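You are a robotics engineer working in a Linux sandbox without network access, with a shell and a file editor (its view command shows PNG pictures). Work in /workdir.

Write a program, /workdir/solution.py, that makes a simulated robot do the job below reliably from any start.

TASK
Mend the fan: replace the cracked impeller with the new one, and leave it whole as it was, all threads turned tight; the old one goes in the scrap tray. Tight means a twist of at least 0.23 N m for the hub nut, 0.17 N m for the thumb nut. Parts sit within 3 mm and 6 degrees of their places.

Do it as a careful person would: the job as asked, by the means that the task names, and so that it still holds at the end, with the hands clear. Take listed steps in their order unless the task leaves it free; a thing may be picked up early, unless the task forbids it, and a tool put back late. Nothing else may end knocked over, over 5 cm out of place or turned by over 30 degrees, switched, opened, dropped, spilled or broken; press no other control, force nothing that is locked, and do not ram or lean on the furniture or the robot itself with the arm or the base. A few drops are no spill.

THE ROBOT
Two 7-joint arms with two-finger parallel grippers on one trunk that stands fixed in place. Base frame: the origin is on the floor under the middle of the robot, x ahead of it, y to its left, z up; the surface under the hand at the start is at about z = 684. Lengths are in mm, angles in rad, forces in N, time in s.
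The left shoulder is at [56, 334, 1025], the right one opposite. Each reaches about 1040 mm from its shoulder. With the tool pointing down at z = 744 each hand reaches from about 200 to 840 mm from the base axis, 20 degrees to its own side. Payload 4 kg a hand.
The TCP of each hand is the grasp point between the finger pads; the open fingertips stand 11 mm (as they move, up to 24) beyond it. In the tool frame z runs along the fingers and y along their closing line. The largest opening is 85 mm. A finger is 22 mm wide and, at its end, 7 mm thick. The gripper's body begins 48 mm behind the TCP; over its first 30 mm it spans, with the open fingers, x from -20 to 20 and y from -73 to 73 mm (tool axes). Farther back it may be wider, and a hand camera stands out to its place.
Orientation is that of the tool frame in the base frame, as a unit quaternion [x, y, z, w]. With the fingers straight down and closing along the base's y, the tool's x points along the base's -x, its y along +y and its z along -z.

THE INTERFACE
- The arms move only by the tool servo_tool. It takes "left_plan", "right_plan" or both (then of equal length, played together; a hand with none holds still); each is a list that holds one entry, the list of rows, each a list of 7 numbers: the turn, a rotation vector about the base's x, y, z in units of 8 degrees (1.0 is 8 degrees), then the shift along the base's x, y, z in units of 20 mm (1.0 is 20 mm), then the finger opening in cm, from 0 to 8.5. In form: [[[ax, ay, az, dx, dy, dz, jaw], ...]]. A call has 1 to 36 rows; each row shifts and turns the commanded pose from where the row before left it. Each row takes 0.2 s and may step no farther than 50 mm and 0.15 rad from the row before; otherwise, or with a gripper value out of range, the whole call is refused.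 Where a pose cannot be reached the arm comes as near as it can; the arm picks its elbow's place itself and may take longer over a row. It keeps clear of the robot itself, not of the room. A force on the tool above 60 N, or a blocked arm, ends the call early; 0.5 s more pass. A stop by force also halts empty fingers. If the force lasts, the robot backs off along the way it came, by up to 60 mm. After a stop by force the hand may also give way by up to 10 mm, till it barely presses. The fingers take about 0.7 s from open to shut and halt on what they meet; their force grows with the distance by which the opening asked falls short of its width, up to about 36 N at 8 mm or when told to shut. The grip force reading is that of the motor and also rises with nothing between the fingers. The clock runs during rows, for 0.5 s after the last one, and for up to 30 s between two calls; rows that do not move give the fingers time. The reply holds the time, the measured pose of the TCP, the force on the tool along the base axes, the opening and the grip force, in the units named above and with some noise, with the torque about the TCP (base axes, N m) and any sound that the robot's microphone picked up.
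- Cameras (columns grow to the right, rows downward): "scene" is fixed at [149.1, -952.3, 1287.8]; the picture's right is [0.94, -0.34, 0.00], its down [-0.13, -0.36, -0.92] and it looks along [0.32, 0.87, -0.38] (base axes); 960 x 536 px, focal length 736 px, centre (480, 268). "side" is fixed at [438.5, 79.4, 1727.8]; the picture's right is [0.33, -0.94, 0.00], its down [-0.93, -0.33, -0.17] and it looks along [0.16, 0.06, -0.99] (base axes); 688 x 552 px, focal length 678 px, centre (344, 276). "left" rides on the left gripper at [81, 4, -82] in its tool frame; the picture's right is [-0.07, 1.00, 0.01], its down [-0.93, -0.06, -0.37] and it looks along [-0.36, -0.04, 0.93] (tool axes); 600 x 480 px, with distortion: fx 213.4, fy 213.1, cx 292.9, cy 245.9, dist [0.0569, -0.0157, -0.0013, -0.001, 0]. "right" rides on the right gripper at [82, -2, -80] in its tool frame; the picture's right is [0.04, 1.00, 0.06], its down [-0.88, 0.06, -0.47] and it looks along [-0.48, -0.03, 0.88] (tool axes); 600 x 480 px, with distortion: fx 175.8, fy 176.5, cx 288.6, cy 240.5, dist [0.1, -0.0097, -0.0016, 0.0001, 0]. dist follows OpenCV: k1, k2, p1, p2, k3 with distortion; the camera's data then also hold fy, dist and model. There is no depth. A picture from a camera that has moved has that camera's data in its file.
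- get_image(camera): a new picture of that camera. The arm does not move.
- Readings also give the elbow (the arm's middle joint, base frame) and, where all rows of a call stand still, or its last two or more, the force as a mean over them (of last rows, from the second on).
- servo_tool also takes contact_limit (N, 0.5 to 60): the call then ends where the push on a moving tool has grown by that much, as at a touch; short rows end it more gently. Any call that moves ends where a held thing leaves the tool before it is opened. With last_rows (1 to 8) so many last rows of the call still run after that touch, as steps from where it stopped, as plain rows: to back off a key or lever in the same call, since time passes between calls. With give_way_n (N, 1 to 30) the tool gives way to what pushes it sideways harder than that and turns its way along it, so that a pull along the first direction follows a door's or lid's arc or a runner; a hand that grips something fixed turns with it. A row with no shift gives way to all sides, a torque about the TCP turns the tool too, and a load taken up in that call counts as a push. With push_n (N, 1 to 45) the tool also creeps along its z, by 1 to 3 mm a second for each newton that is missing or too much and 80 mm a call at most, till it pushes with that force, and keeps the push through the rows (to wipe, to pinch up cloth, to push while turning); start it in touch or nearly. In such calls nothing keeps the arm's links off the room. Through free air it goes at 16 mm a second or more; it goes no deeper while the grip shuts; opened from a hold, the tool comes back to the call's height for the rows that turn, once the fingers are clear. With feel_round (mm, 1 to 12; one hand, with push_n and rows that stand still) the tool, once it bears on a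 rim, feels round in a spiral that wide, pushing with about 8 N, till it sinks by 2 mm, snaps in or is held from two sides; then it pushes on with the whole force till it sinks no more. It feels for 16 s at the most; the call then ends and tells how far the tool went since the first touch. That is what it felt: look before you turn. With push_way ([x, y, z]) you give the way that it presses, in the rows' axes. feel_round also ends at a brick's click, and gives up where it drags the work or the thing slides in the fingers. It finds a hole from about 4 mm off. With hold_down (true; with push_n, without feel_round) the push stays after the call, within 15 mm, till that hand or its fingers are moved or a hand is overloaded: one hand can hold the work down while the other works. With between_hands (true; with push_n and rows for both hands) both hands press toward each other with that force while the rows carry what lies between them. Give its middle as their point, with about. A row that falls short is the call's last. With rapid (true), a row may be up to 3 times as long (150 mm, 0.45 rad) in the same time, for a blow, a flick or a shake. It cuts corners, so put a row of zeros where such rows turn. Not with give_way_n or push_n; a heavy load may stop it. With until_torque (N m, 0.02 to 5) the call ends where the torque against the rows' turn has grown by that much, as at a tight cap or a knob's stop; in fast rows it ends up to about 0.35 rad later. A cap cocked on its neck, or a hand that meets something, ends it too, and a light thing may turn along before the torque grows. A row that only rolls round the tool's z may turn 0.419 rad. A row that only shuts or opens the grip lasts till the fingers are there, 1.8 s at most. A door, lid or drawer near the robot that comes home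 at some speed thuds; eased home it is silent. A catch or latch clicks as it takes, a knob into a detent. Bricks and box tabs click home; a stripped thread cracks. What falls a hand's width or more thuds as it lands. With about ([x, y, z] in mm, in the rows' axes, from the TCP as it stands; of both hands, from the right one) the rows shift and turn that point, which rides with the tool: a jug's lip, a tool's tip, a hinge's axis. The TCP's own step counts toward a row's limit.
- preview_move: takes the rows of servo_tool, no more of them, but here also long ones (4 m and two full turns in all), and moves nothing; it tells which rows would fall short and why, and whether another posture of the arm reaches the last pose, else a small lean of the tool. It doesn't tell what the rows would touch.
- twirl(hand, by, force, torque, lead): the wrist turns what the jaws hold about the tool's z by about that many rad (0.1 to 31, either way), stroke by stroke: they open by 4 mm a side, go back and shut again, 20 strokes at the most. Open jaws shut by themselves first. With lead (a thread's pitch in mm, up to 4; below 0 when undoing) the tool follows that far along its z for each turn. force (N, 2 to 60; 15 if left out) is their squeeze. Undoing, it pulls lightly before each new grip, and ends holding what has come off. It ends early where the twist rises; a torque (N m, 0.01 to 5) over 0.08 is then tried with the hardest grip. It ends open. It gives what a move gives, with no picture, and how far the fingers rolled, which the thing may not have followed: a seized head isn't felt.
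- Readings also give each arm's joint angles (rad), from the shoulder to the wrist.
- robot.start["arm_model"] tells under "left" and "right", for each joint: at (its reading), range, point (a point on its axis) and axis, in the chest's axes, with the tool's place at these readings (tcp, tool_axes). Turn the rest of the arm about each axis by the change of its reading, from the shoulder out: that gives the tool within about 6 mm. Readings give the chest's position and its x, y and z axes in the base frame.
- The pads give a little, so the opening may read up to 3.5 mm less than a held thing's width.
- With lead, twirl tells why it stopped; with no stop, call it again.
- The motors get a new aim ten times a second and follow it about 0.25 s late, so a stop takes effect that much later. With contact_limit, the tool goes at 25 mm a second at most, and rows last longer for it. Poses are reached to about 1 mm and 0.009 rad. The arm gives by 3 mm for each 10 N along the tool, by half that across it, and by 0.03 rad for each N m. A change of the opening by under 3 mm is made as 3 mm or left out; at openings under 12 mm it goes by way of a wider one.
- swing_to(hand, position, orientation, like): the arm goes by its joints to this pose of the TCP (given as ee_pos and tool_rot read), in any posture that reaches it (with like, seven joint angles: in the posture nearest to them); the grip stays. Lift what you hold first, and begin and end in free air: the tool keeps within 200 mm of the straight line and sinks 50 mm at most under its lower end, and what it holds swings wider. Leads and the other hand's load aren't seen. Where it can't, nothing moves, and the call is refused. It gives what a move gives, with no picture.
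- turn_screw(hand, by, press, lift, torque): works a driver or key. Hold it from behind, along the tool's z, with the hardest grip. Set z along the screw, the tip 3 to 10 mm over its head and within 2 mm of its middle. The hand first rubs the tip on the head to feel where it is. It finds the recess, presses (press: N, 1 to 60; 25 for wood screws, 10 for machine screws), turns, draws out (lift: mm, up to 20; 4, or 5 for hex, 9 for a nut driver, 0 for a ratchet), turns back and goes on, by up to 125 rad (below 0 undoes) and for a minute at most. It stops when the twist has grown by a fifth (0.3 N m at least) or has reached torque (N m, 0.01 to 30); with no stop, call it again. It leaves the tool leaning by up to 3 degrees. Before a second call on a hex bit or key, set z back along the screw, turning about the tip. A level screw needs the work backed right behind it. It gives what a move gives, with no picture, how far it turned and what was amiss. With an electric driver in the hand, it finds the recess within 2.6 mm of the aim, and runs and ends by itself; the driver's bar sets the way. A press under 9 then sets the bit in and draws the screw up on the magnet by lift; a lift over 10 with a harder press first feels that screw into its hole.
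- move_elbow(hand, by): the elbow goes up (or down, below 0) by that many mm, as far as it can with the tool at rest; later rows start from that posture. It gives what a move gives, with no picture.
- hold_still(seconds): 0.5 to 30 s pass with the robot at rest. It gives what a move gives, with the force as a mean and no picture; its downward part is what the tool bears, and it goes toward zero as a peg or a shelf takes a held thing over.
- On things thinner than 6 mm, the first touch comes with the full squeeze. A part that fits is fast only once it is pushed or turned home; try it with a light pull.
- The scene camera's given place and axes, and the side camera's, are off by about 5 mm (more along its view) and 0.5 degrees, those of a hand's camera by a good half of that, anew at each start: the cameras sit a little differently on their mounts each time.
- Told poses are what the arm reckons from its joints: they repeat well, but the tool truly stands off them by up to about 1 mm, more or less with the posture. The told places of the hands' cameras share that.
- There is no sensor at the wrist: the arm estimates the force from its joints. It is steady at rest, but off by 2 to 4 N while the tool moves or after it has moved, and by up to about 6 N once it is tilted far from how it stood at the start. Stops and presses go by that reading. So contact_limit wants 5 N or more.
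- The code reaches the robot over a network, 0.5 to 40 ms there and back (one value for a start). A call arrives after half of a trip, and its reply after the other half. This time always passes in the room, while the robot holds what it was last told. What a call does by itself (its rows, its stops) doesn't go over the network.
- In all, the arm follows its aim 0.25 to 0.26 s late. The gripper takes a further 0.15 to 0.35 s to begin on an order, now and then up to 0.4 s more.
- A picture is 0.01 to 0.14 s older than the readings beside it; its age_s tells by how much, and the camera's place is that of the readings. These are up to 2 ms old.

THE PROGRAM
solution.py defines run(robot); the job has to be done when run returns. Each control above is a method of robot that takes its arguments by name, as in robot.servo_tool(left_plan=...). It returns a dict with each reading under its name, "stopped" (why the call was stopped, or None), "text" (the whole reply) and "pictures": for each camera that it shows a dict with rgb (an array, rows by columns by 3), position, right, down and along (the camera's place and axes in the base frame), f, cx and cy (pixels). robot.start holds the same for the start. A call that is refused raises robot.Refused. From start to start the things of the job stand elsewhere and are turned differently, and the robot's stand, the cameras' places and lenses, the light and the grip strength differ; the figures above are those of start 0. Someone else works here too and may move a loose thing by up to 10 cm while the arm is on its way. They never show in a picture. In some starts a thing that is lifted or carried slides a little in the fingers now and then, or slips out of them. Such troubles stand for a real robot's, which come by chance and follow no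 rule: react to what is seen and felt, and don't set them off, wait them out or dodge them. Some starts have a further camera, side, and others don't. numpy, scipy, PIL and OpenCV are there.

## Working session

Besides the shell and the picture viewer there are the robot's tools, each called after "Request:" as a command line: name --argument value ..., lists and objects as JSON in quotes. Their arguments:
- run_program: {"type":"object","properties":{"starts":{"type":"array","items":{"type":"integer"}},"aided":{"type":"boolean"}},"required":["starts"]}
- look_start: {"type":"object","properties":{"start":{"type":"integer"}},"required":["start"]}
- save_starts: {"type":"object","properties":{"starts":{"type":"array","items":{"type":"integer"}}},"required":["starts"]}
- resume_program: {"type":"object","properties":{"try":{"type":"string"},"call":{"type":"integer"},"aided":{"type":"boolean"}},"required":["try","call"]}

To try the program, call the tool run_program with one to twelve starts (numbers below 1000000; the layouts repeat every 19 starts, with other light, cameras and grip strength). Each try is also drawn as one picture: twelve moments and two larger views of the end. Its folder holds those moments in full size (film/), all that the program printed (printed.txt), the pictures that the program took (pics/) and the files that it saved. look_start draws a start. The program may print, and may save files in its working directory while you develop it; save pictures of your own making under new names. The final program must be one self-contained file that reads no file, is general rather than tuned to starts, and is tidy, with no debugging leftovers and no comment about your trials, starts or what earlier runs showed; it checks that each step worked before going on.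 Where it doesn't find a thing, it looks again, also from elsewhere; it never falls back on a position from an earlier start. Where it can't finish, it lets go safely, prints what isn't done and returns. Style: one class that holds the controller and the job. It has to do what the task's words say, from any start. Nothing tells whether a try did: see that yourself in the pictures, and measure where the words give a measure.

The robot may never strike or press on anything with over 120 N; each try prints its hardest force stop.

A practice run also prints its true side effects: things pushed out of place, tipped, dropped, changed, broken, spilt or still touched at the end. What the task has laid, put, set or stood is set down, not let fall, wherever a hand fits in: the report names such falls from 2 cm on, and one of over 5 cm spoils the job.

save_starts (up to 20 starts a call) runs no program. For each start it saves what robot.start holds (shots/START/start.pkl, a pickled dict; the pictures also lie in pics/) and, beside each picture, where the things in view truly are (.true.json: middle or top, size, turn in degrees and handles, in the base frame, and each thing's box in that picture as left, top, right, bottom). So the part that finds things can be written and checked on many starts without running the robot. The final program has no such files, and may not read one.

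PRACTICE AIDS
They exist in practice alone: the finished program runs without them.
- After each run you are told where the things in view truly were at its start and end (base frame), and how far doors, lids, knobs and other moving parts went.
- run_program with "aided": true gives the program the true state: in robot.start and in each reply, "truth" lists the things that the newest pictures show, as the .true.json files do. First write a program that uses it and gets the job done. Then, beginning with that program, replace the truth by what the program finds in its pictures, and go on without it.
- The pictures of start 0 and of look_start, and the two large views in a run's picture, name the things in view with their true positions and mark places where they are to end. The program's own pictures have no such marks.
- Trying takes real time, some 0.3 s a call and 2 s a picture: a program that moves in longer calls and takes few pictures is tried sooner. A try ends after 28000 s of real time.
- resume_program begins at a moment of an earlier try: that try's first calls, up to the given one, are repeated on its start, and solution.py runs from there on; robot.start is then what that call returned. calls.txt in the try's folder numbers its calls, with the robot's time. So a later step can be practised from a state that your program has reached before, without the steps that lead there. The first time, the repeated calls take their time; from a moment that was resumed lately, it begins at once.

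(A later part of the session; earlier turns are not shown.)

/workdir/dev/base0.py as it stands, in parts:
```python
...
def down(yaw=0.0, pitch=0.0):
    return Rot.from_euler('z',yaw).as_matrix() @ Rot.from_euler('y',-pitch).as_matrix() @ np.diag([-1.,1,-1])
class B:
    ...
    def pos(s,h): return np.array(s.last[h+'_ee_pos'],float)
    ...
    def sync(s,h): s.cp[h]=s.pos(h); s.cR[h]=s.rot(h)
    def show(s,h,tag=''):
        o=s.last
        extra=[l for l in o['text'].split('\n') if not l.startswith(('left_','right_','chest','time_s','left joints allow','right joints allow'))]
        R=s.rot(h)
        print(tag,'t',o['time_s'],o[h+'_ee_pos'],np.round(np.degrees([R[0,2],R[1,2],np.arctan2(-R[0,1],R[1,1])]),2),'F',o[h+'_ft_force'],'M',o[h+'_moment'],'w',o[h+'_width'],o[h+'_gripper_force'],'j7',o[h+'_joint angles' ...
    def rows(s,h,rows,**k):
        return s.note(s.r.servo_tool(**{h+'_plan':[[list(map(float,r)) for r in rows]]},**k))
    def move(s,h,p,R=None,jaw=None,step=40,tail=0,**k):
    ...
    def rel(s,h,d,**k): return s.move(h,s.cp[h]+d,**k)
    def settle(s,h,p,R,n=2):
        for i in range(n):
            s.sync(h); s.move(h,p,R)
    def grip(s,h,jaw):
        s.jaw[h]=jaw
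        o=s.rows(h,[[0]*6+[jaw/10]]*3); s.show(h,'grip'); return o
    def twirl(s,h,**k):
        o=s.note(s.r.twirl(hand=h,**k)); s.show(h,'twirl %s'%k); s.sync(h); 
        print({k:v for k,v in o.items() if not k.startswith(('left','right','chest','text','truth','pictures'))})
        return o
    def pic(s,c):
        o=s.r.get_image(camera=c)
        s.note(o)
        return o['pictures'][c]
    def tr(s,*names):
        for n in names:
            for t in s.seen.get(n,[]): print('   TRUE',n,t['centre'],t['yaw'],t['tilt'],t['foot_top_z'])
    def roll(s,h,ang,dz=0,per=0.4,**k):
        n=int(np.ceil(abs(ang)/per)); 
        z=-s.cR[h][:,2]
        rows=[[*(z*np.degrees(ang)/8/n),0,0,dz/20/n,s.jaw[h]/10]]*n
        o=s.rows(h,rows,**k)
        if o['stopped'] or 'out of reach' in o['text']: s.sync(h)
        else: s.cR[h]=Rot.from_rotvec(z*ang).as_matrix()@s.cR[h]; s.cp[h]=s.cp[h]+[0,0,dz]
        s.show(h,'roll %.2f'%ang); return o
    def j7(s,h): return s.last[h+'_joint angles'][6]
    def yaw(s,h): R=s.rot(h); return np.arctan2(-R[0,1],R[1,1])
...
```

```bash
cd /workdir; cat >> dev/base0.py <<'E'
    def probe(s,h,c,ztop,zlow,offs,R=None):
        for off in offs:
            s.sync(h); s.move(h,[*s.pos(h)[:2],ztop],R)
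            s.settle(h,[c[0]+off[0],c[1]+off[1],ztop],R,2)
            print('PROBE',off)
            s.move(h,[*s.cp[h][:2],zlow],contact_limit=8,step=1.5)
            s.rel(h,[0,0,-2],tail=2)
    def pick(s,h,name,ztcp,jaw,near=None,yaw=0):
        s.pic(h); ts=s.seen.get(name,[s.T[name]]); t=min(ts,key=lambda t:np.linalg.norm(np.array(t['centre'][:2])-(near or t['centre'][:2])))
        c=t['centre']; z=s.pos(h)[2]
        s.move(h,[c[0],c[1],z],down(yaw),jaw=jaw); s.move(h,[c[0],c[1],ztcp+20]); s.settle(h,[c[0],c[1],ztcp+15],down(yaw),1)
        s.rel(h,[0,0,-15],contact_limit=6); s.grip(h,0); s.rel(h,[0,0,z-ztcp]); s.pic(h); s.tr(name)
    def doup(s,h,p,n=12):
        for i in range(n):
            z0=s.pos(h)[2]; w0=s.last[h+'_width']
            o=s.roll(h,-5.6,dz=z0-2.5-s.cp[h][2],until_torque=0.15)
            print('  sink',z0-s.pos(h)[2])
            if o['stopped']: return
            if i==0:
                s.move(h,s.pos(h)+[0,0,3],tail=1); s.rel(h,[0,0,-3])
            s.jaw[h]=w0+7
            s.move(h,[p[0],p[1],s.pos(h)[2]],tail=1)
            s.roll(h,5.6)
            s.jaw[h]=0; s.rows(h,[[0]*7]); s.show(h,'shut')
E
cat dev/base0.py - > solution.py <<'E'
def run(robot):
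    b=B(robot); h='right'
    b.move('left',[350,550,1150],down())
    b.move(h,[450,-267,980],down(),jaw=45); b.pic(h)
    b.pick(h,'new impeller',866.5,45)
    b.move(h,[537,30,980]); b.pic(h); b.tr('new impeller')
    b.probe(h,(537,30),954,908,[(3,0),(0,2),(-1.2,0)],down())
    b.sync(h); b.move(h,[*b.pos(h)[:2],954]); b.move(h,[539,32,952])
    b.rel(h,[0,0,0],tail=3,push_n=8,feel_round=4); b.rel(h,[0,0,-40],contact_limit=8,step=2)
    b.grip(h,45); b.rel(h,[0,0,60]); b.pic(h); b.tr('new impeller')
    b.move(h,[350,-550,1150])
    h='left'
    b.move(h,[380,170,980],down()); b.pick(h,'hub nut',853,45)
    b.move(h,[537,30,980]); b.roll(h,b.j7(h)+1.7); R=down(b.yaw(h)); b.pic(h); b.tr('hub nut')
    b.probe(h,(537,30),942,925,[(4,0),(3,0),(0,2),(-1.2,0),(0,0)],R); b.pic(h); b.tr('hub nut')
    b.doup(h,(537,30)); b.pic(h); b.tr('hub nut','new impeller')
    b.twirl(h,by=6,lead=1.2,force=30,torque=0.33); b.pic(h); b.tr('hub nut','new impeller')
    b.jaw[h]=40; b.rel(h,[0,0,70]); b.roll(h,b.j7(h)-2)
    b.move(h,[400,-80,1000],down()); b.pick(h,'finger guard',878,45)
    b.move(h,[537,30,1000]); b.pic(h); b.tr('finger guard')
    b.probe(h,(537,30),968,940,[(4,0),(3,0),(0,2),(-1.2,0),(0,0)],down()); b.grip(h,45); b.rel(h,[0,0,50]); b.pic(h); b.tr('finger guard')
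    b.move(h,[400,100,1000]); b.pick(h,'thumb nut',855,45,near=[379,100])
    c=(533,103.2)
    b.move(h,[*c,1000]); b.roll(h,b.j7(h)+1.7); R=down(b.yaw(h)); b.pic(h); b.tr('thumb nut')
    b.probe(h,c,946,925,[(4,0),(3,0),(0,2),(-1.2,0),(0,0)],R); b.pic(h); b.tr('thumb nut')
    b.doup(h,c); b.pic(h); b.tr('thumb nut','finger guard')
    b.twirl(h,by=6,lead=1.2,force=30,torque=0.25); b.pic(h); b.tr('thumb nut','finger guard')
    b.grip(h,0); print(robot.hold_still(seconds=1)['left_moment'])
    for i in range(12): b.roll(h,-0.04)
    b.pic(h); b.tr('thumb nut','finger guard')
    b.roll(h,-1); b.pic(h); b.tr('thumb nut','finger guard')
    b.grip(h,32); b.rel(h,[0,0,70]); b.roll(h,b.j7(h)-2)
    b.move(h,[640,330,1040],down()); b.pick(h,'front disc',920.3,50)
    b.move(h,[537,30,1040]); b.pic(h); b.tr('front disc')
    b.probe(h,(537,30),992,972,[(5,0),(3,0),(0,2),(-1.2,0),(0,0)],down())
    for i in range(7): b.rel(h,[0,0,-1.5],tail=1)
    b.sync(h); b.grip(h,50); b.rel(h,[0,0,100]); b.pic(h); b.tr('front disc')
E
```

```text
(no output)
```

Request:
resume_program --try "006_start2" --call 252 --aided true

```text
start 2: the program ran to its end; ended at 988 s after 233 calls; force stops 0; side effects: none; picture: runs/008_start2/film.png
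truly, at the start (base frame, mm): new impeller middle [421.0, -267.0, 839.0], turned 73.0 degrees; finger guard middle [537.0, 30.0, 914.0], turned -87.0 degrees; hub nut middle [537.0, 30.0, 905.0], turned -87.0 degrees; thumb nut middle [533.0, 103.0, 905.0], turned -87.0 degrees; thumb nut middle [540.0, -44.0, 905.0], turned -87.0 degrees; front disc middle [537.0, 30.0, 920.0], turned -87.0 degrees; cracked impeller middle [538.0, 30.0, 884.0], turned -87.0 degrees; scrap tray top [469.0, 262.0, 830.0], turned 131.0 degrees; scrap tray middle [469.0, 262.0, 841.0], turned 131.0 degrees
truly, at the end (base frame, mm): new impeller middle [536.0, 30.0, 884.0], turned 73.0 degrees; finger guard middle [536.0, 30.0, 917.0], turned -87.0 degrees; hub nut middle [537.0, 30.0, 911.0], turned -114.0 degrees; thumb nut middle [533.0, 103.0, 910.0], turned -67.0 degrees; thumb nut middle [379.0, 30.0, 834.0], turned 42.0 degrees; front disc middle [537.0, 30.0, 922.0], turned -87.0 degrees; cracked impeller middle [470.0, 260.0, 843.0], turned -88.0 degrees; scrap tray top [469.0, 262.0, 830.0], turned 131.0 degrees; scrap tray middle [469.0, 262.0, 841.0], turned 131.0 degrees; leaflet middle [881.0, 110.0, 954.0], turned -104.0 degrees
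966.8 [535.7, 29.8, 991.8] [ 0.11 -0.23 -0.11] F [0.7, -1.3, -1.4] M [0.3, 0.11, -0.02] w 30.4 71.1 j7 2.257 
PROBE (-1.2, 0)
move->[535.8  30.  972. ] t 970.5 [536.1, 30.3, 974.9] [ 0.11  0.11 -0.11] F [1.5, 1.0, 2.6] M [0.14, 0.15, 0.02] w 30.4 70.4 j7 2.248 ["stopped in row 14 (left hand): the force on the tool changed by as much as was asked; the commanded pose now lies on the row's line, as far along as the tool got"]
move->[535.8  30.  972.9] t 971.6 [536.1, 30.2, 974.9] [ 0.23  0.23 -0.11] F [2.7, 1.6, 4.9] M [0.18, 0.16, 0.02] w 30.4 70.8 j7 2.246 
move->[536.1  30.2 992. ] t 972.5 [534.9, 29.8, 989.8] [-0.34 -0.11 -0.11] F [-0.9, 1.1, -0.9] M [-0.03, -0.09, 0.22] w 30.4 70.2 j7 2.258 
move->[537.  30. 992.] t 973.2 [538.2, 29.7, 992.5] [ 0.11  0.23 -0.11] F [-0.3, 0.6, -0.9] M [-0.04, 0.04, 0.08] w 30.4 71.0 j7 2.26 
move->[537.  30. 992.] t 974.0 [536.5, 30.3, 992.1] [ 0.34 -0.23  0.46] F [0.1, 0.3, -1.2] M [0.12, 0.18, 0.04] w 30.4 70.4 j7 2.248 
PROBE (0, 0)
move->[537.  30. 972.] t 977.3 [536.8, 30.5, 974.7] [ 0.23 -0.11  0.34] F [0.8, 1.5, 2.6] M [0.26, 0.03, -0.01] w 30.4 70.6 j7 2.243 
move->[537.  30. 970.] t 978.4 [537.7, 30.2, 974.2] [0.34 0.12 0.23] F [1.8, 0.9, 6.3] M [0.46, 0.01, -0.03] w 30.4 70.6 j7 2.241 
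move->[537.   30.  968.5] t 979.3 [537.9, 30.0, 974.0] [0.46 0.23 0.23] F [0.5, 1.3, 8.1] M [0.51, -0.09, -0.02] w 30.4 70.9 j7 2.239 
move->[537.  30. 967.] t 980.2 [537.9, 30.1, 974.0] [0.57 0.23 0.34] F [1.1, 0.5, 9.6] M [0.54, -0.09, 0.0] w 30.4 70.3 j7 2.238 
move->[537.   30.  965.5] t 981.1 [537.9, 30.1, 974.0] [0.69 0.23 0.46] F [0.6, 0.6, 12.3] M [0.58, -0.1, 0.01] w 30.4 70.5 j7 2.238 
move->[537.  30. 964.] t 982.1 [537.9, 30.1, 974.0] [0.8  0.23 0.46] F [0.4, 0.9, 13.7] M [0.57, -0.13, -0.01] w 30.4 70.5 j7 2.236 
move->[537.   30.  962.5] t 983.0 [537.9, 30.1, 974.0] [0.92 0.23 0.46] F [0.0, 1.3, 16.8] M [0.6, -0.1, -0.02] w 30.4 70.8 j7 2.236 
move->[537.  30. 961.] t 983.9 [537.9, 30.0, 974.0] [0.92 0.23 0.35] F [-0.3, 1.4, 18.3] M [0.62, -0.12, -0.03] w 30.4 70.5 j7 2.236 
move->[537.   30.  959.5] t 984.8 [537.9, 29.9, 973.9] [1.03 0.23 0.35] F [-0.7, 2.1, 21.3] M [0.62, -0.1, -0.06] w 30.4 70.9 j7 2.236 
grip t 987.2 [537.9, 30.0, 974.1] [1.03 0.23 0.35] F [0.2, -0.6, 0.5] M [0.3, -0.14, 0.07] w 50.4 0.1 j7 2.236 
move->[ 537.9   29.9 1073.9] t 988.5 [536.0, 29.7, 1059.9] [ 0.23 -0.46  0.34] F [0.6, -1.2, 0.7] M [0.25, 0.01, -0.08] w 50.4 0.0 j7 2.3 
   TRUE front disc [537.0, 30.0, 922.0] -87.0 0 [879.0, 964.0]
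```

```bash
cd /workdir; python3 - <<'E'
import re
L=open('runs/007_start2/printed.txt').read().split('\n')
keep=set()
for i,l in enumerate(L):
    if l.startswith('PROBE'): keep|={i,i+1,i+2}
    if 'TRUE' in l or 'twirl' in l or "['" in l or '["' in l or l.startswith('roll -') or 'Error' in l: keep.add(i)
for i in sorted(keep):
    l=re.sub(r'the force on the tool changed.*','',L[i]); l=re.sub(r' j7 \S+','',l); l=re.sub(r'move->\[[^]]*\] ','',l); l=re.sub(r'\] \[[^]]*\] F','] F',l); l=re.sub(r' t [\d.]+|^t [\d.]+','',l)
    print(l[:330].replace(', ',','),end=' ' if l.startswith('PROBE') else '\n')
E
```

```text
Traceback (most recent call last):
  File "<stdin>", line 2, in <module>
FileNotFoundError: [Errno 2] No such file or directory: 'runs/007_start2/printed.txt'
```

```bash
cd /workdir; cat > dev/pr.py <<'E'
import re,sys
L=open(sys.argv[1]+'/printed.txt').read().split('\n')
keep=set()
for i,l in enumerate(L):
    if l.startswith('PROBE'): keep|={i,i+2}
    if 'TRUE' in l or 'twirl' in l or "['" in l or l.startswith('roll -') or 'Error' in l or len(sys.argv)>2: keep.add(i)
for i in sorted(keep):
    l=re.sub(r'the force on the tool changed.*','',L[i]); l=re.sub(r' j7 \S+','',l); l=re.sub(r'move->\[[^]]*\] ','',l); l=re.sub(r'\] \[[^]]*\] F','] F',l); l=re.sub(r' t [\d.]+|^t [\d.]+','',l)
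    print(l[:400].replace(', ',','),end=' ' if l.startswith('PROBE') else '\n')
E
python3 dev/pr.py runs/008_start2
```

```text
   TRUE new impeller [421.0,-268.0,954.0] 73.0 0 [941.0,967.0]
   TRUE new impeller [538.0,29.0,953.0] 73.0 0 [940.0,966.0]
PROBE (3,0)  [540.4,30.6,947.4] F [0.9,2.3,3.1] M [-0.59,0.53,0.16] w 32.4 70.9 
PROBE (0,2)  [536.2,31.1,911.9] F [-1.0,-2.3,3.3] M [-0.33,0.27,0.1] w 32.4 70.5 
PROBE (-1.2,0)  [535.8,30.0,911.5] F [0.2,1.1,9.4] M [-0.2,0.43,0.21] w 32.4 70.4 
 [536.0,29.8,911.7] F [0.2,0.3,-0.1] M [-0.07,0.26,-0.02] w 32.4 70.9 ['the right tool went since the first touch: [-2.0,-1.7,-25.1]','stopped in row 4 (right hand): it sank and bears again,or is held from two sides; the commanded pose is now the measured one']
   TRUE new impeller [536.0,30.0,884.0] 73.0 0 [871.0,897.0]
   TRUE hub nut [339.0,168.0,962.0] 46.0 0 [953.0,970.0]
   TRUE hub nut [536.0,29.0,961.0] -94.0 0 [953.0,970.0]
PROBE (4,0)  [541.1,29.3,934.6] F [-1.2,-1.5,3.3] M [0.22,-0.02,-0.07] w 25.2 70.6 
PROBE (3,0)  [540.8,29.7,934.6] F [-0.9,0.2,4.2] M [0.2,-0.04,-0.03] w 25.2 70.7 
PROBE (0,2)  [537.4,30.8,931.3] F [1.8,-1.4,0.9] M [0.0,-0.03,-0.07] w 25.2 71.0 
PROBE (-1.2,0)  [535.1,29.8,934.7] F [-0.6,0.4,3.6] M [0.05,0.12,-0.08] w 25.2 71.0 
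PROBE (0,0)  [537.6,30.6,931.5] F [1.8,1.5,4.3] M [0.13,0.18,-0.13] w 25.2 70.7 
   TRUE hub nut [537.0,30.0,912.0] -92.0 0 [904.0,920.0]
roll -5.60 [537.9,29.8,931.4] F [0.6,-0.1,0.1] M [0.11,-0.07,0.02] w 25.2 70.3 ['stopped in row 2 (left hand): the torque grew by the amount asked; the commanded pose is now the measured one']
   TRUE hub nut [537.0,30.0,912.0] -130.0 0 [903.0,920.0]
   TRUE new impeller [536.0,30.0,884.0] 73.0 0 [871.0,897.0]
twirl {'by': 6,'lead': 1.2,'force': 30,'torque': 0.33} [537.0,30.1,930.3] F [-0.3,-0.2,0.8] M [0.3,-0.16,0.06] w 38.0 0.0 ['fingers rolled: 6.004','strokes: 3']
   TRUE hub nut [537.0,30.0,911.0] -114.0 0 [903.0,919.0]
   TRUE new impeller [536.0,30.0,884.0] 73.0 0 [871.0,897.0]
   TRUE finger guard [371.0,-82.0,968.0] -86.0 0 [948.0,988.0]
   TRUE finger guard [538.0,29.0,968.0] -87.0 0 [947.0,988.0]
PROBE (4,0)  [541.3,30.2,963.3] F [-0.8,-0.6,3.5] M [0.06,-0.21,-0.11] w 26.5 71.0 
PROBE (3,0)  [541.0,29.3,963.4] F [-0.9,0.3,2.9] M [0.0,-0.22,0.15] w 26.5 70.9 
PROBE (0,2)  [536.4,31.1,949.1] F [-2.1,-0.4,2.8] M [-0.05,0.06,-0.11] w 26.5 71.4 
PROBE (-1.2,0)  [535.0,29.5,962.4] F [-1.8,-0.2,3.3] M [0.26,-0.21,-0.13] w 26.5 71.3 
PROBE (0,0)  [536.1,29.9,949.1] F [-0.7,1.5,3.6] M [-0.06,0.15,0.04] w 26.5 71.1 
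   TRUE finger guard [536.0,30.0,917.0] -87.0 0 [897.0,936.0]
   TRUE thumb nut [379.0,100.0,979.0] 94.0 0 [971.0,986.0]
   TRUE thumb nut [379.0,30.0,834.0] 42.0 0 [826.0,841.0]
   TRUE thumb nut [533.0,104.0,978.0] -28.0 0 [971.0,986.0]
   TRUE thumb nut [379.0,30.0,834.0] 42.0 0 [826.0,841.0]
PROBE (4,0)  [537.6,103.1,940.3] F [-1.2,-0.7,3.5] M [0.26,-0.02,0.06] w 23.9 70.9 
PROBE (3,0)  [535.7,103.2,939.9] F [-0.2,0.1,3.9] M [0.13,0.13,0.16] w 23.9 70.6 
PROBE (0,2)  [533.1,105.3,939.8] F [-0.2,-0.7,2.8] M [0.25,0.07,0.08] w 23.9 70.7 
PROBE (-1.2,0)  [532.9,102.8,933.9] F [3.8,-1.6,3.5] M [0.24,0.13,0.12] w 23.9 70.8 
PROBE (0,0)  [532.9,102.7,933.7] F [1.6,-1.2,4.1] M [0.12,-0.08,0.11] w 23.9 70.9 
   TRUE thumb nut [533.0,103.0,912.0] -28.0 0 [905.0,920.0]
   TRUE thumb nut [379.0,30.0,834.0] 42.0 0 [826.0,841.0]
roll -5.60 [533.3,103.5,932.4] F [2.5,1.0,0.4] M [0.15,0.14,-0.02] w 23.6 70.5 ['left hand out of reach,approached as far as the arm can: row 14 (row 14: joint 6,7 at its end (1 is at the shoulder); short by 0.0 mm and 0.175 rad)']
roll -5.60 [533.2,102.8,931.5] F [0.6,-0.2,0.3] M [0.03,-0.07,-0.03] w 24.5 70.9 ['stopped in row 2 (left hand): the torque grew by the amount asked; the commanded pose is now the measured one']
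   TRUE thumb nut [533.0,103.0,911.0] 2.0 0 [904.0,919.0]
   TRUE thumb nut [379.0,30.0,834.0] 42.0 0 [826.0,841.0]
   TRUE finger guard [536.0,30.0,917.0] -87.0 0 [897.0,936.0]
twirl {'by': 6,'lead': 1.2,'force': 30,'torque': 0.25} [533.4,103.7,930.7] F [1.1,1.3,0.4] M [0.04,0.0,-0.05] w 36.0 0.2 ['fingers rolled: 6.004','strokes: 3']
   TRUE thumb nut [533.0,103.0,910.0] 18.0 0 [903.0,918.0]
   TRUE thumb nut [379.0,30.0,834.0] 42.0 0 [826.0,841.0]
   TRUE finger guard [536.0,30.0,917.0] -87.0 0 [897.0,936.0]
roll -0.04 [533.4,103.7,930.8] F [1.4,1.0,3.7] M [0.08,0.15,0.11] w 24.5 70.5 
roll -0.04 [533.5,103.7,930.8] F [0.6,1.0,1.8] M [-0.12,0.04,0.11] w 24.5 70.3 
roll -0.04 [533.5,103.7,930.8] F [0.9,0.7,0.2] M [0.07,0.07,0.11] w 24.5 70.4 
roll -0.04 [533.5,103.7,930.8] F [0.1,0.4,-0.7] M [0.05,-0.01,0.03] w 24.5 70.7 
roll -0.04 [533.5,103.7,930.8] F [0.5,0.2,-0.7] M [0.02,0.11,0.06] w 24.5 71.0 
roll -0.04 [533.5,103.7,930.8] F [0.6,0.5,-0.9] M [-0.09,-0.02,-0.05] w 24.5 70.4 
roll -0.04 [533.5,103.7,930.8] F [0.2,0.7,-0.2] M [-0.12,-0.06,-0.06] w 24.5 70.9 
roll -0.04 [533.5,103.7,930.8] F [0.7,0.0,-0.6] M [-0.08,0.0,-0.14] w 24.5 71.0 
roll -0.04 [533.5,103.7,930.7] F [-0.3,0.0,-0.2] M [-0.03,-0.22,-0.04] w 24.5 70.6 
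roll -0.04 [533.5,103.7,930.7] F [-0.6,0.5,0.0] M [-0.03,-0.25,0.09] w 24.5 70.6 
roll -0.04 [533.6,103.7,930.7] F [0.7,1.4,0.7] M [-0.07,-0.22,-0.01] w 24.5 70.7 
roll -0.04 [533.6,103.7,930.7] F [-0.6,0.7,1.5] M [0.13,-0.3,0.0] w 24.5 70.6 
   TRUE thumb nut [533.0,103.0,910.0] -10.0 0 [903.0,918.0]
   TRUE thumb nut [379.0,30.0,834.0] 42.0 0 [826.0,841.0]
   TRUE finger guard [536.0,30.0,917.0] -87.0 0 [897.0,936.0]
roll -1.00 [533.6,103.6,930.3] F [-0.4,-0.6,0.3] M [0.15,-0.42,0.11] w 24.5 71.6 
   TRUE thumb nut [533.0,103.0,910.0] -67.0 0 [903.0,918.0]
   TRUE thumb nut [379.0,30.0,834.0] 42.0 0 [826.0,841.0]
   TRUE finger guard [536.0,30.0,917.0] -87.0 0 [897.0,936.0]
   TRUE front disc [640.0,328.0,988.0] -87.0 0 [945.0,1031.0]
   TRUE front disc [537.0,29.0,987.0] -87.0 0 [945.0,1030.0]
PROBE (5,0)  [542.3,30.3,984.5] F [-0.3,-1.2,5.9] M [0.68,0.19,0.05] w 30.4 70.4 
PROBE (3,0)  [539.2,29.9,974.3] F [-3.9,2.2,8.2] M [0.45,0.11,0.07] w 30.4 70.9 
PROBE (0,2)  [537.5,30.7,974.1] F [1.1,-2.2,5.8] M [-0.02,0.11,0.12] w 30.4 70.9 
PROBE (-1.2,0)  [536.1,30.2,974.9] F [2.7,1.6,4.9] M [0.18,0.16,0.02] w 30.4 70.8 
PROBE (0,0)  [537.7,30.2,974.2] F [1.8,0.9,6.3] M [0.46,0.01,-0.03] w 30.4 70.6 
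   TRUE front disc [537.0,30.0,922.0] -87.0 0 [879.0,964.0]
```

```bash
cd /workdir; cat dev/base0.py - > solution.py <<'E'
def run(robot):
    b=B(robot)
    D=b.T['front disc']; c=np.array(D['centre']); top=D['foot_top_z'][1]; tab=b.T['new impeller']['foot_top_z'][0]
    sz=(top-tab)/137
    h,g=('left','right') if c[1]>0 else ('right','left'); sg=1 if h=='left' else -1
    b.move(g,[350,-sg*550,1150],down())
    b.move(h,[c[0],c[1],top+60],down(),jaw=45); b.move(h,[c[0],c[1],top+11]); b.grip(h,0)
    b.rel(h,[0,0,30],step=2); b.rel(h,[0,0,70])
    b.move(h,[330,sg*200,top+100]); b.move(h,[330,sg*200,tab+85*sz+20]); b.rel(h,[0,0,-20],contact_limit=6,step=2); b.grip(h,50); b.move(h,[330,sg*200,top+100])
    b.move(h,[c[0],c[1],top+60],jaw=32); b.pic(h)
    N=b.seen['thumb nut']
    def steps(n,d):
        out=[]
        for i in range(n):
            o=b.rows(h,[[0,0,np.degrees(d)/8,0,0,0,0]]); out.append((round(float(np.degrees(b.yaw(h))),1),o[h+'_moment'][2]))
            if 'heard' in o['text']: out.append(o['text'].split('\n')[-1])
        print('STEPS',out); b.sync(h)
    def nut(k):
        b.pic(h); t=min(b.seen['thumb nut'],key=lambda t:abs(t['centre'][1]-N[k]['centre'][1])); print('NUT',t['yaw'],t['foot_top_z'])
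    for k in (0,1):
        p=[*N[k]['centre'][:2],N[k]['foot_top_z'][1]+14]
        b.move(h,[p[0],p[1],p[2]+40],jaw=32); b.roll(h,b.j7(h)); R=down(b.yaw(h)); b.settle(h,p,R,3); b.grip(h,0); nut(k)
        if k==1:
            b.roll(h,1.5); nut(k)
            b.twirl(h,by=4,lead=1.1,force=20,torque=0.25); nut(k)
            b.twirl(h,by=4,lead=1.1,force=20,torque=0.35); nut(k)
            b.twirl(h,by=4,lead=1.1,force=20,torque=0.5); nut(k)
            b.grip(h,0)
        for j in range(4):
            steps(8,-0.03); nut(k)
        b.grip(h,32); b.grip(h,0)
        steps(6,-0.14); nut(k)
        b.grip(h,32); b.rel(h,[0,0,50])
E
```

```text
(no output)
```

Request:
run_program --starts '[10,5,8]' --aided true

```text
start 10: the program ran to its end; ended at 117 s after 130 calls; force stops 0; side effects: none; picture: runs/009_start10/film.png
truly, at the start (base frame, mm): new impeller middle [526.0, -432.0, 665.0], turned -93.0 degrees; finger guard middle [520.0, -95.0, 726.0], turned -92.0 degrees; hub nut middle [520.0, -95.0, 719.0], turned -92.0 degrees; thumb nut middle [523.0, -33.0, 719.0], turned -92.0 degrees; thumb nut middle [518.0, -158.0, 719.0], turned -92.0 degrees; front disc middle [520.0, -95.0, 732.0], turned -92.0 degrees; cracked impeller middle [521.0, -95.0, 702.0], turned -92.0 degrees; scrap tray top [399.0, 276.0, 657.0], turned -12.0 degrees; scrap tray middle [399.0, 276.0, 666.0], turned -12.0 degrees
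truly, at the end (base frame, mm): new impeller middle [526.0, -432.0, 665.0], turned -93.0 degrees; finger guard middle [520.0, -95.0, 726.0], turned -92.0 degrees; hub nut middle [520.0, -95.0, 719.0], turned -92.0 degrees; thumb nut middle [523.0, -33.0, 719.0], turned -94.0 degrees; thumb nut middle [518.0, -158.0, 719.0], turned -92.0 degrees; front disc middle [330.0, -200.0, 689.0], turned -92.0 degrees; cracked impeller middle [521.0, -95.0, 702.0], turned -92.0 degrees; scrap tray top [399.0, 276.0, 657.0], turned -12.0 degrees; leaflet middle [795.0, -96.0, 769.0], turned -106.0 degrees
2.0 [713.0, 725.0]
twirl {'by': 4, 'lead': 1.1, 'force': 20, 'torque': 0.25} t 77.3 [515.8, -157.0, 768.1] [ 2.48  0.92 50.64] F [0.4, 0.1, -0.4] M [-0.08, 0.14, -0.06] w 0.0 45.7 j7 -1.562 ['fingers rolled: 0.0', 'strokes: 0', 'stopped: the jaws are shut, and hold nothing']
{'stopped': 'the jaws are shut, and hold nothing', 'time_s': 77.3, 'fingers rolled': 0.0, 'strokes': 0}
NUT -92.0 [713.0, 725.0]
twirl {'by': 4, 'lead': 1.1, 'force': 20, 'torque': 0.35} t 79.3 [515.8, -157.1, 768.1] [ 2.48  0.92 50.64] F [0.4, 0.2, -0.4] M [-0.09, 0.13, -0.08] w 0.0 46.0 j7 -1.562 ['fingers rolled: 0.0', 'strokes: 0', 'stopped: the jaws are shut, and hold nothing']
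{'stopped': 'the jaws are shut, and hold nothing', 'time_s': 79.3, 'fingers rolled': 0.0, 'strokes': 0}
NUT -92.0 [713.0, 725.0]
twirl {'by': 4, 'lead': 1.1, 'force': 20, 'torque': 0.5} t 81.4 [515.8, -157.1, 768.1] [ 2.48  0.92 50.64] F [0.4, 0.1, -0.4] M [-0.09, 0.15, -0.07] w 0.0 46.1 j7 -1.562 ['fingers rolled: 0.0', 'strokes: 0', 'stopped: the jaws are shut, and hold nothing']
{'stopped': 'the jaws are shut, and hold nothing', 'time_s': 81.4, 'fingers rolled': 0.0, 'strokes': 0}
NUT -92.0 [713.0, 725.0]
grip t 82.6 [515.8, -157.0, 768.1] [ 2.48  0.92 50.64] F [0.4, 0.1, -0.4] M [-0.1, 0.14, -0.07] w 0.0 46.5 j7 -1.562 
STEPS [(48.9, -0.04), (47.4, 0.01), (45.4, -0.06), (43.7, -0.02), (42.2, 0.09), (40.4, 0.05), (38.5, 0.07), (37.0, 0.08)]
NUT -92.0 [713.0, 725.0]
STEPS [(35.1, 0.08), (33.7, 0.05), (31.8, -0.03), (30.0, 0.02), (28.4, -0.02), (26.7, -0.07), (24.7, -0.04), (23.3, 0.04)]
NUT -92.0 [713.0, 725.0]
STEPS [(21.5, 0.02), (19.7, -0.02), (18.2, -0.08), (16.4, 0.07), (14.6, 0.15), (12.7, 0.01), (11.2, -0.07), (9.4, -0.02)]
NUT -92.0 [713.0, 725.0]
STEPS [(7.9, -0.07), (5.9, 0.06), (4.1, 0.04), (2.5, -0.01), (0.8, 0.05), (-0.8, 0.01), (-2.3, 0.14), (-4.4, 0.08)]
NUT -92.0 [713.0, 725.0]
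grip t 108.0 [516.0, -156.7, 767.8] [ 2.24 -1.34 -4.27] F [0.8, 0.1, 0.4] M [0.08, 0.17, 0.07] w 32.0 0.1 j7 -2.553 
grip t 109.7 [516.0, -156.7, 767.8] [ 2.24 -1.34 -4.27] F [0.8, 0.0, 0.4] M [0.08, 0.17, 0.09] w 0.0 46.1 j7 -2.553 
STEPS [(-12.5, -0.1), (-20.4, 0.05), (-28.5, -0.09), (-32.5, 0.03), (-32.4, 0.03), (-32.4, 0.03)]
NUT -92.0 [713.0, 725.0]
grip t 115.9 [515.6, -157.3, 768.0] [  1.25  -2.27 -32.44] F [-0.4, 0.6, 0.1] M [-0.2, 0.05, 0.04] w 32.0 0.1 j7 -3.06 
move->[ 515.6 -157.3  818. ] t 117.0 [515.3, -157.2, 818.0] [  1.39  -2.19 -32.43] F [-0.4, -0.7, -1.3] M [0.02, 0.13, 0.05] w 32.0 0.1 j7 -3.06

start 5: the program ran to its end; ended at 171 s after 130 calls; force stops 0; side effects: none; picture: runs/009_start5/film.png
truly, at the start (base frame, mm): new impeller middle [456.0, -204.0, 777.0], turned -43.0 degrees; finger guard middle [550.0, 89.0, 846.0], turned -90.0 degrees; hub nut middle [550.0, 89.0, 838.0], turned -90.0 degrees; thumb nut middle [550.0, 160.0, 838.0], turned -90.0 degrees; thumb nut middle [549.0, 17.0, 838.0], turned -90.0 degrees; front disc middle [550.0, 89.0, 852.0], turned -90.0 degrees; cracked impeller middle [551.0, 89.0, 819.0], turned -90.0 degrees; scrap tray top [516.0, 394.0, 769.0], turned 69.0 degrees; scrap tray middle [516.0, 394.0, 779.0], turned 69.0 degrees
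truly, at the end (base frame, mm): new impeller middle [456.0, -204.0, 777.0], turned -43.0 degrees; finger guard middle [550.0, 89.0, 846.0], turned -90.0 degrees; hub nut middle [550.0, 89.0, 838.0], turned -90.0 degrees; thumb nut middle [550.0, 160.0, 838.0], turned -108.0 degrees; thumb nut middle [549.0, 17.0, 838.0], turned -111.0 degrees; front disc middle [330.0, 200.0, 804.0], turned -90.0 degrees; cracked impeller middle [551.0, 89.0, 819.0], turned -90.0 degrees; scrap tray top [516.0, 394.0, 769.0], turned 69.0 degrees; leaflet middle [839.0, 57.0, 888.0], turned -87.0 degrees; scrap tray middle [516.0, 394.0, 779.0], turned 69.0 degrees
45.0]
twirl {'by': 4, 'lead': 1.1, 'force': 20, 'torque': 0.25} t 91.3 [550.7, 16.7, 859.7] [ -0.17   0.19 139.14] F [-1.6, -0.6, -1.3] M [0.1, -0.17, 0.05] w 35.1 0.0 j7 0.613 ['fingers rolled: 1.239', 'strokes: 3', 'stopped: the twist at the wrist rose to the torque asked for']
{'stopped': 'the twist at the wrist rose to the torque asked for', 'time_s': 91.3, 'fingers rolled': 1.239, 'strokes': 3}
NUT -101.0 [831.0, 845.0]
twirl {'by': 4, 'lead': 1.1, 'force': 20, 'torque': 0.35} t 103.5 [550.4, 16.9, 859.7] [ -0.22   0.35 133.23] F [-0.5, -1.0, 0.0] M [0.18, -0.02, 0.04] w 35.1 0.0 j7 0.695 ['fingers rolled: 0.035', 'strokes: 2', 'stopped: the twist at the wrist rose to the torque asked for']
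{'stopped': 'the twist at the wrist rose to the torque asked for', 'time_s': 103.5, 'fingers rolled': 0.035, 'strokes': 2}
NUT -105.0 [831.0, 845.0]
twirl {'by': 4, 'lead': 1.1, 'force': 20, 'torque': 0.5} t 134.7 [549.3, 18.4, 860.9] [ -0.59   0.43 144.72] F [-0.8, -0.4, -0.8] M [0.01, 0.06, -0.05] w 35.5 0.0 j7 0.166 ['fingers rolled: 3.997', 'strokes: 4']
{'stopped': None, 'time_s': 134.7, 'fingers rolled': 3.997, 'strokes': 4}
NUT -108.0 [831.0, 845.0]
grip t 136.6 [549.3, 18.4, 860.9] [ -0.59   0.43 144.62] F [-1.0, -0.6, -0.9] M [0.11, -0.04, -0.27] w 23.7 40.3 j7 0.166 
STEPS [(143.5, 0.17), (141.7, 0.18), (139.9, 0.16), (138.0, 0.13), (136.5, 0.09), (134.8, 0.22), (133.1, 0.24), (131.6, 0.23)]
NUT -108.0 [831.0, 845.0]
STEPS [(129.9, 0.36), (128.3, 0.37), (126.6, 0.47), (124.9, 0.38), (123.1, 0.33), (121.2, 0.25), (119.6, 0.22), (117.9, 0.31)]
NUT -110.0 [831.0, 845.0]
STEPS [(115.7, 0.23), (114.1, 0.15), (112.4, 0.17), (110.6, 0.13), (109.0, 0.18), (107.1, 0.1), (105.5, 0.09), (103.8, 0.06)]
NUT -110.0 [831.0, 845.0]
STEPS [(102.1, 0.19), (100.5, 0.27), (99.0, 0.3), (97.2, 0.33), (95.8, 0.37), (94.0, 0.3), (92.1, 0.32), (90.4, 0.27)]
NUT -111.0 [831.0, 845.0]
grip t 161.5 [549.8, 18.1, 860.7] [ 0.24  0.57 89.84] F [0.6, -0.5, -1.2] M [0.22, 0.25, -0.12] w 32.6 0.1 j7 0.976 
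grip t 163.0 [550.2, 18.1, 860.9] [ 0.33  0.65 89.84] F [1.5, -0.7, 0.3] M [0.25, 0.36, -0.16] w 23.7 40.6 j7 0.974 
STEPS [(82.0, 0.04), (73.7, -0.05), (65.9, 0.27), (58.6, 0.39), (49.9, 0.22), (41.5, 0.02)]
NUT -111.0 [831.0, 845.0]
grip t 169.8 [549.2, 17.0, 861.0] [ 0.63  0.61 41.47] F [-0.7, -1.4, -1.5] M [0.15, 0.05, -0.05] w 31.8 0.0 j7 1.703 
move->[549.2  17.  911. ] t 170.8 [549.3, 17.5, 911.8] [ 0.67  0.5  41.58] F [-0.7, -1.5, -1.1] M [0.29, 0.02, 0.05] w 31.8 0.0 j7 1.716

start 8: the program ran to its end; ended at 121 s after 130 calls; force stops 0; side effects: none; picture: runs/009_start8/film.png
truly, at the start (base frame, mm): new impeller middle [632.0, -314.0, 728.0], turned -3.0 degrees; finger guard middle [571.0, -91.0, 803.0], turned -92.0 degrees; hub nut middle [571.0, -91.0, 795.0], turned -92.0 degrees; thumb nut middle [573.0, -23.0, 795.0], turned -92.0 degrees; thumb nut middle [569.0, -159.0, 795.0], turned -92.0 degrees; front disc middle [571.0, -91.0, 810.0], turned -92.0 degrees; cracked impeller middle [572.0, -91.0, 773.0], turned -92.0 degrees; scrap tray top [530.0, 151.0, 718.0], turned 23.0 degrees; scrap tray middle [530.0, 151.0, 730.0], turned 23.0 degrees
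truly, at the end (base frame, mm): new impeller middle [632.0, -314.0, 728.0], turned -3.0 degrees; finger guard middle [571.0, -91.0, 803.0], turned -92.0 degrees; hub nut middle [571.0, -91.0, 795.0], turned -92.0 degrees; thumb nut middle [573.0, -23.0, 795.0], turned -96.0 degrees; thumb nut middle [569.0, -159.0, 795.0], turned -92.0 degrees; front disc middle [330.0, -201.0, 757.0], turned -92.0 degrees; cracked impeller middle [572.0, -91.0, 773.0], turned -92.0 degrees; scrap tray top [530.0, 151.0, 718.0], turned 23.0 degrees; scrap tray middle [530.0, 151.0, 730.0], turned 23.0 degrees; leaflet middle [911.0, -182.0, 854.0], turned -95.0 degrees
far: 4', 'fingers rolled: 0.0', 'strokes: 0', 'stopped: the jaws are shut, and hold nothing']
{'stopped': 'the jaws are shut, and hold nothing', 'time_s': 80.0, 'stops so far': 4, 'fingers rolled': 0.0, 'strokes': 0}
NUT -92.0 [787.0, 802.0]
twirl {'by': 4, 'lead': 1.1, 'force': 20, 'torque': 0.35} t 82.1 [575.0, -116.6, 844.1] [ 4.16  8.89 63.6 ] F [1.2, 0.5, -0.2] M [-0.09, 0.18, -0.01] w 0.0 65.7 j7 -1.745 ['stops so far: 4', 'fingers rolled: 0.0', 'strokes: 0', 'stopped: the jaws are shut, and hold nothing']
{'stopped': 'the jaws are shut, and hold nothing', 'time_s': 82.1, 'stops so far': 4, 'fingers rolled': 0.0, 'strokes': 0}
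NUT -92.0 [787.0, 802.0]
twirl {'by': 4, 'lead': 1.1, 'force': 20, 'torque': 0.5} t 84.1 [575.1, -116.6, 844.1] [ 4.16  8.89 63.6 ] F [1.3, 0.5, -0.4] M [-0.08, 0.19, -0.02] w 0.0 66.0 j7 -1.745 ['stops so far: 4', 'fingers rolled: 0.0', 'strokes: 0', 'stopped: the jaws are shut, and hold nothing']
{'stopped': 'the jaws are shut, and hold nothing', 'time_s': 84.1, 'stops so far': 4, 'fingers rolled': 0.0, 'strokes': 0}
NUT -92.0 [787.0, 802.0]
grip t 85.3 [575.1, -116.6, 844.1] [ 4.16  8.89 63.6 ] F [1.2, 0.6, -0.5] M [-0.07, 0.18, -0.01] w 0.0 65.5 j7 -1.745 ['stops so far: 4']
STEPS [(62.0, 0.08), (60.0, 0.05), (58.3, 0.05), (56.7, 0.09), (54.9, 0.15), (53.2, 0.13), (51.3, 0.17), (49.9, 0.16)]
NUT -92.0 [787.0, 802.0]
STEPS [(48.0, 0.09), (46.5, 0.18), (44.6, 0.02), (43.1, 0.08), (41.3, 0.14), (39.7, 0.17), (37.7, 0.11), (36.2, 0.13)]
NUT -92.0 [787.0, 802.0]
STEPS [(34.6, 0.03), (32.7, 0.11), (30.9, 0.14), (29.3, 0.13), (27.5, 0.05), (25.8, 0.06), (23.9, 0.1), (22.4, 0.12)]
NUT -92.0 [787.0, 802.0]
STEPS [(20.6, 0.08), (18.9, 0.09), (17.1, 0.16), (15.5, 0.18), (13.6, 0.14), (12.0, 0.11), (10.2, 0.13), (8.5, 0.06)]
NUT -92.0 [787.0, 802.0]
grip t 110.2 [575.2, -119.1, 842.7] [9.85 1.41 8.4 ] F [1.4, -3.8, -1.3] M [-0.01, -0.05, 0.13] w 31.8 0.0 j7 -2.688 ['stops so far: 4']
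grip t 111.9 [574.7, -116.4, 843.9] [9.85 1.41 8.4 ] F [0.8, -1.8, 1.0] M [0.38, -0.11, 0.03] w 0.0 65.6 j7 -2.695 ['stops so far: 4']
STEPS [(0.4, 0.03), (-7.6, 0.1), (-15.3, 0.12), (-22.8, 0.07), (-22.8, 0.08), (-22.8, 0.08)]
NUT -92.0 [787.0, 802.0]
grip t 119.6 [573.2, -119.8, 842.1] [  9.13  -3.83 -22.93] F [2.0, -4.2, -0.9] M [-0.24, 0.01, 0.03] w 31.8 0.1 j7 -3.061 ['stops so far: 4']
move->[ 572.7 -116.9  893.6] t 121.3 [573.5, -117.5, 892.7] [  9.11  -3.34 -22.65] F [-0.3, 1.6, 1.4] M [-0.22, -0.08, -0.03] w 31.8 0.0 j7 -3.065 ['stops so far: 4']
```

```bash
cd /workdir; for d in $(ls -d runs/* | tail -3); do echo $d; python3 dev/pr.py $d all | grep -E "STEPS|NUT|twirl|heard"; done
```

```text
runs/009_start10
 [520.1,-94.8,809.0] F [-0.1,-0.6,-2.3] M [0.23,0.16,-0.05] w 25.6 56.6 ['heard: pop']
NUT -92.0 [713.0,725.0]
STEPS [(-12.4,0.19),(-12.4,0.11),(-12.4,0.24),(-12.5,0.07),(-12.4,0.13),(-12.4,0.1),(-12.5,0.13),(-12.5,0.07)]
NUT -93.0 [713.0,725.0]
STEPS [(-12.5,0.17),(-12.5,0.04),(-12.5,0.05),(-12.6,0.16),(-12.6,0.11),(-12.6,0.04),(-12.6,0.12),(-12.7,0.08)]
NUT -93.0 [713.0,725.0]
STEPS [(-13.1,0.25),(-13.2,0.15),(-13.3,0.2),(-13.4,0.2),(-13.4,0.06),(-13.4,0.29),(-14.1,0.19),(-14.1,0.09)]
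NUT -93.0 [713.0,725.0]
STEPS [(-14.2,0.1),(-14.3,0.25),(-14.6,0.16),(-14.7,0.17),(-15.0,0.22),(-15.1,0.12),(-15.1,0.28),(-15.4,0.21)]
NUT -94.0 [713.0,725.0]
STEPS [(-15.4,0.04),(-15.4,-0.04),(-15.4,0.0),(-15.4,-0.13),(-15.4,0.0),(-15.4,0.2)]
NUT -94.0 [713.0,725.0]
NUT -92.0 [713.0,725.0]
NUT -92.0 [713.0,725.0]
twirl {'by': 4,'lead': 1.1,'force': 20,'torque': 0.25} [515.8,-157.0,768.1] F [0.4,0.1,-0.4] M [-0.08,0.14,-0.06] w 0.0 45.7 ['fingers rolled: 0.0','strokes: 0','stopped: the jaws are shut,and hold nothing']
NUT -92.0 [713.0,725.0]
twirl {'by': 4,'lead': 1.1,'force': 20,'torque': 0.35} [515.8,-157.1,768.1] F [0.4,0.2,-0.4] M [-0.09,0.13,-0.08] w 0.0 46.0 ['fingers rolled: 0.0','strokes: 0','stopped: the jaws are shut,and hold nothing']
NUT -92.0 [713.0,725.0]
twirl {'by': 4,'lead': 1.1,'force': 20,'torque': 0.5} [515.8,-157.1,768.1] F [0.4,0.1,-0.4] M [-0.09,0.15,-0.07] w 0.0 46.1 ['fingers rolled: 0.0','strokes: 0','stopped: the jaws are shut,and hold nothing']
NUT -92.0 [713.0,725.0]
STEPS [(48.9,-0.04),(47.4,0.01),(45.4,-0.06),(43.7,-0.02),(42.2,0.09),(40.4,0.05),(38.5,0.07),(37.0,0.08)]
NUT -92.0 [713.0,725.0]
STEPS [(35.1,0.08),(33.7,0.05),(31.8,-0.03),(30.0,0.02),(28.4,-0.02),(26.7,-0.07),(24.7,-0.04),(23.3,0.04)]
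NUT -92.0 [713.0,725.0]
STEPS [(21.5,0.02),(19.7,-0.02),(18.2,-0.08),(16.4,0.07),(14.6,0.15),(12.7,0.01),(11.2,-0.07),(9.4,-0.02)]
NUT -92.0 [713.0,725.0]
STEPS [(7.9,-0.07),(5.9,0.06),(4.1,0.04),(2.5,-0.01),(0.8,0.05),(-0.8,0.01),(-2.3,0.14),(-4.4,0.08)]
NUT -92.0 [713.0,725.0]
STEPS [(-12.5,-0.1),(-20.4,0.05),(-28.5,-0.09),(-32.5,0.03),(-32.4,0.03),(-32.4,0.03)]
NUT -92.0 [713.0,725.0]
runs/009_start5
 [549.6,89.3,932.1] F [-1.0,-0.4,-2.1] M [0.13,-0.04,-0.12] w 29.6 39.5 ['heard: pop']
NUT -90.0 [831.0,845.0]
STEPS [(120.7,0.25),(118.9,0.22),(116.9,0.26),(115.3,0.34),(113.7,0.36),(112.2,0.37),(110.4,0.35),(108.8,0.31)]
NUT -99.0 [831.0,845.0]
STEPS [(107.2,0.4),(105.2,0.39),(104.0,0.44),(102.1,0.39),(100.4,0.5),(98.5,0.53),(96.6,0.47),(94.8,0.44)]
NUT -106.0 [831.0,845.0]
STEPS [(93.3,0.42),(91.5,0.33),(89.8,0.23),(87.7,0.21),(86.1,0.13),(84.6,0.14),(82.5,0.13),(80.6,0.06)]
NUT -106.0 [831.0,845.0]
STEPS [(79.1,0.0),(77.3,-0.01),(75.7,0.1),(74.0,0.12),(72.6,0.26),(70.9,0.28),(69.4,0.34),(67.7,0.34)]
NUT -107.0 [831.0,845.0]
STEPS [(59.3,0.3),(50.8,0.05),(43.1,0.17),(35.2,0.32),(26.9,0.25),(18.9,0.09)]
NUT -108.0 [831.0,845.0]
NUT -90.0 [831.0,845.0]
NUT -5.0 [832.0,845.0]
twirl {'by': 4,'lead': 1.1,'force': 20,'torque': 0.25} [550.7,16.7,859.7] F [-1.6,-0.6,-1.3] M [0.1,-0.17,0.05] w 35.1 0.0 ['fingers rolled: 1.239','strokes: 3','stopped: the twist at the wrist rose to the torque asked for']
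NUT -101.0 [831.0,845.0]
twirl {'by': 4,'lead': 1.1,'force': 20,'torque': 0.35} [550.4,16.9,859.7] F [-0.5,-1.0,0.0] M [0.18,-0.02,0.04] w 35.1 0.0 ['fingers rolled: 0.035','strokes: 2','stopped: the twist at the wrist rose to the torque asked for']
NUT -105.0 [831.0,845.0]
twirl {'by': 4,'lead': 1.1,'force': 20,'torque': 0.5} [549.3,18.4,860.9] F [-0.8,-0.4,-0.8] M [0.01,0.06,-0.05] w 35.5 0.0 ['fingers rolled: 3.997','strokes: 4']
NUT -108.0 [831.0,845.0]
STEPS [(143.5,0.17),(141.7,0.18),(139.9,0.16),(138.0,0.13),(136.5,0.09),(134.8,0.22),(133.1,0.24),(131.6,0.23)]
NUT -108.0 [831.0,845.0]
STEPS [(129.9,0.36),(128.3,0.37),(126.6,0.47),(124.9,0.38),(123.1,0.33),(121.2,0.25),(119.6,0.22),(117.9,0.31)]
NUT -110.0 [831.0,845.0]
STEPS [(115.7,0.23),(114.1,0.15),(112.4,0.17),(110.6,0.13),(109.0,0.18),(107.1,0.1),(105.5,0.09),(103.8,0.06)]
NUT -110.0 [831.0,845.0]
STEPS [(102.1,0.19),(100.5,0.27),(99.0,0.3),(97.2,0.33),(95.8,0.37),(94.0,0.3),(92.1,0.32),(90.4,0.27)]
NUT -111.0 [831.0,845.0]
STEPS [(82.0,0.04),(73.7,-0.05),(65.9,0.27),(58.6,0.39),(49.9,0.22),(41.5,0.02)]
NUT -111.0 [831.0,845.0]
runs/009_start8
 [571.2,-91.0,894.2] F [1.3,0.0,-0.9] M [0.0,0.06,-0.15] w 28.0 84.7 ['heard: pop']
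NUT -92.0 [787.0,802.0]
STEPS [(-5.7,-0.17),(-5.8,0.22),(-6.3,0.16),(-6.4,0.17),(-6.4,0.07),(-6.4,0.17),(-6.4,0.17),(-6.4,0.17)]
NUT -94.0 [787.0,802.0]
STEPS [(-6.4,-0.04),(-6.5,0.16),(-6.5,0.13),(-6.7,0.24),(-6.7,0.02),(-6.7,-0.11),(-6.7,-0.05),(-6.7,-0.03)]
NUT -94.0 [787.0,802.0]
STEPS [(-6.7,0.3),(-6.8,0.26),(-6.8,0.17),(-6.8,0.22),(-6.8,0.02),(-6.8,0.01),(-6.9,0.07),(-7.2,-0.22)]
NUT -95.0 [787.0,802.0]
STEPS [(-7.2,0.11),(-7.2,0.16),(-7.2,0.2),(-7.3,0.2),(-7.3,0.26),(-7.3,0.41),(-7.3,0.36),(-7.7,-0.09)]
NUT -96.0 [787.0,802.0]
STEPS [(-7.7,0.26),(-7.7,0.22),(-7.7,0.19),(-7.7,0.2),(-7.7,-0.09),(-7.7,-0.18)]
NUT -97.0 [787.0,802.0]
NUT -92.0 [787.0,802.0]
NUT -92.0 [787.0,802.0]
twirl {'by': 4,'lead': 1.1,'force': 20,'torque': 0.25} [574.9,-116.6,844.3] F [1.2,0.2,0.1] M [-0.08,0.18,-0.02] w 0.0 65.7 ['stops so far: 4','fingers rolled: 0.0','strokes: 0','stopped: the jaws are shut,and hold nothing']
NUT -92.0 [787.0,802.0]
twirl {'by': 4,'lead': 1.1,'force': 20,'torque': 0.35} [575.0,-116.6,844.1] F [1.2,0.5,-0.2] M [-0.09,0.18,-0.01] w 0.0 65.7 ['stops so far: 4','fingers rolled: 0.0','strokes: 0','stopped: the jaws are shut,and hold nothing']
NUT -92.0 [787.0,802.0]
twirl {'by': 4,'lead': 1.1,'force': 20,'torque': 0.5} [575.1,-116.6,844.1] F [1.3,0.5,-0.4] M [-0.08,0.19,-0.02] w 0.0 66.0 ['stops so far: 4','fingers rolled: 0.0','strokes: 0','stopped: the jaws are shut,and hold nothing']
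NUT -92.0 [787.0,802.0]
STEPS [(62.0,0.08),(60.0,0.05),(58.3,0.05),(56.7,0.09),(54.9,0.15),(53.2,0.13),(51.3,0.17),(49.9,0.16)]
NUT -92.0 [787.0,802.0]
STEPS [(48.0,0.09),(46.5,0.18),(44.6,0.02),(43.1,0.08),(41.3,0.14),(39.7,0.17),(37.7,0.11),(36.2,0.13)]
NUT -92.0 [787.0,802.0]
STEPS [(34.6,0.03),(32.7,0.11),(30.9,0.14),(29.3,0.13),(27.5,0.05),(25.8,0.06),(23.9,0.1),(22.4,0.12)]
NUT -92.0 [787.0,802.0]
STEPS [(20.6,0.08),(18.9,0.09),(17.1,0.16),(15.5,0.18),(13.6,0.14),(12.0,0.11),(10.2,0.13),(8.5,0.06)]
NUT -92.0 [787.0,802.0]
STEPS [(0.4,0.03),(-7.6,0.1),(-15.3,0.12),(-22.8,0.07),(-22.8,0.08),(-22.8,0.08)]
NUT -92.0 [787.0,802.0]
```

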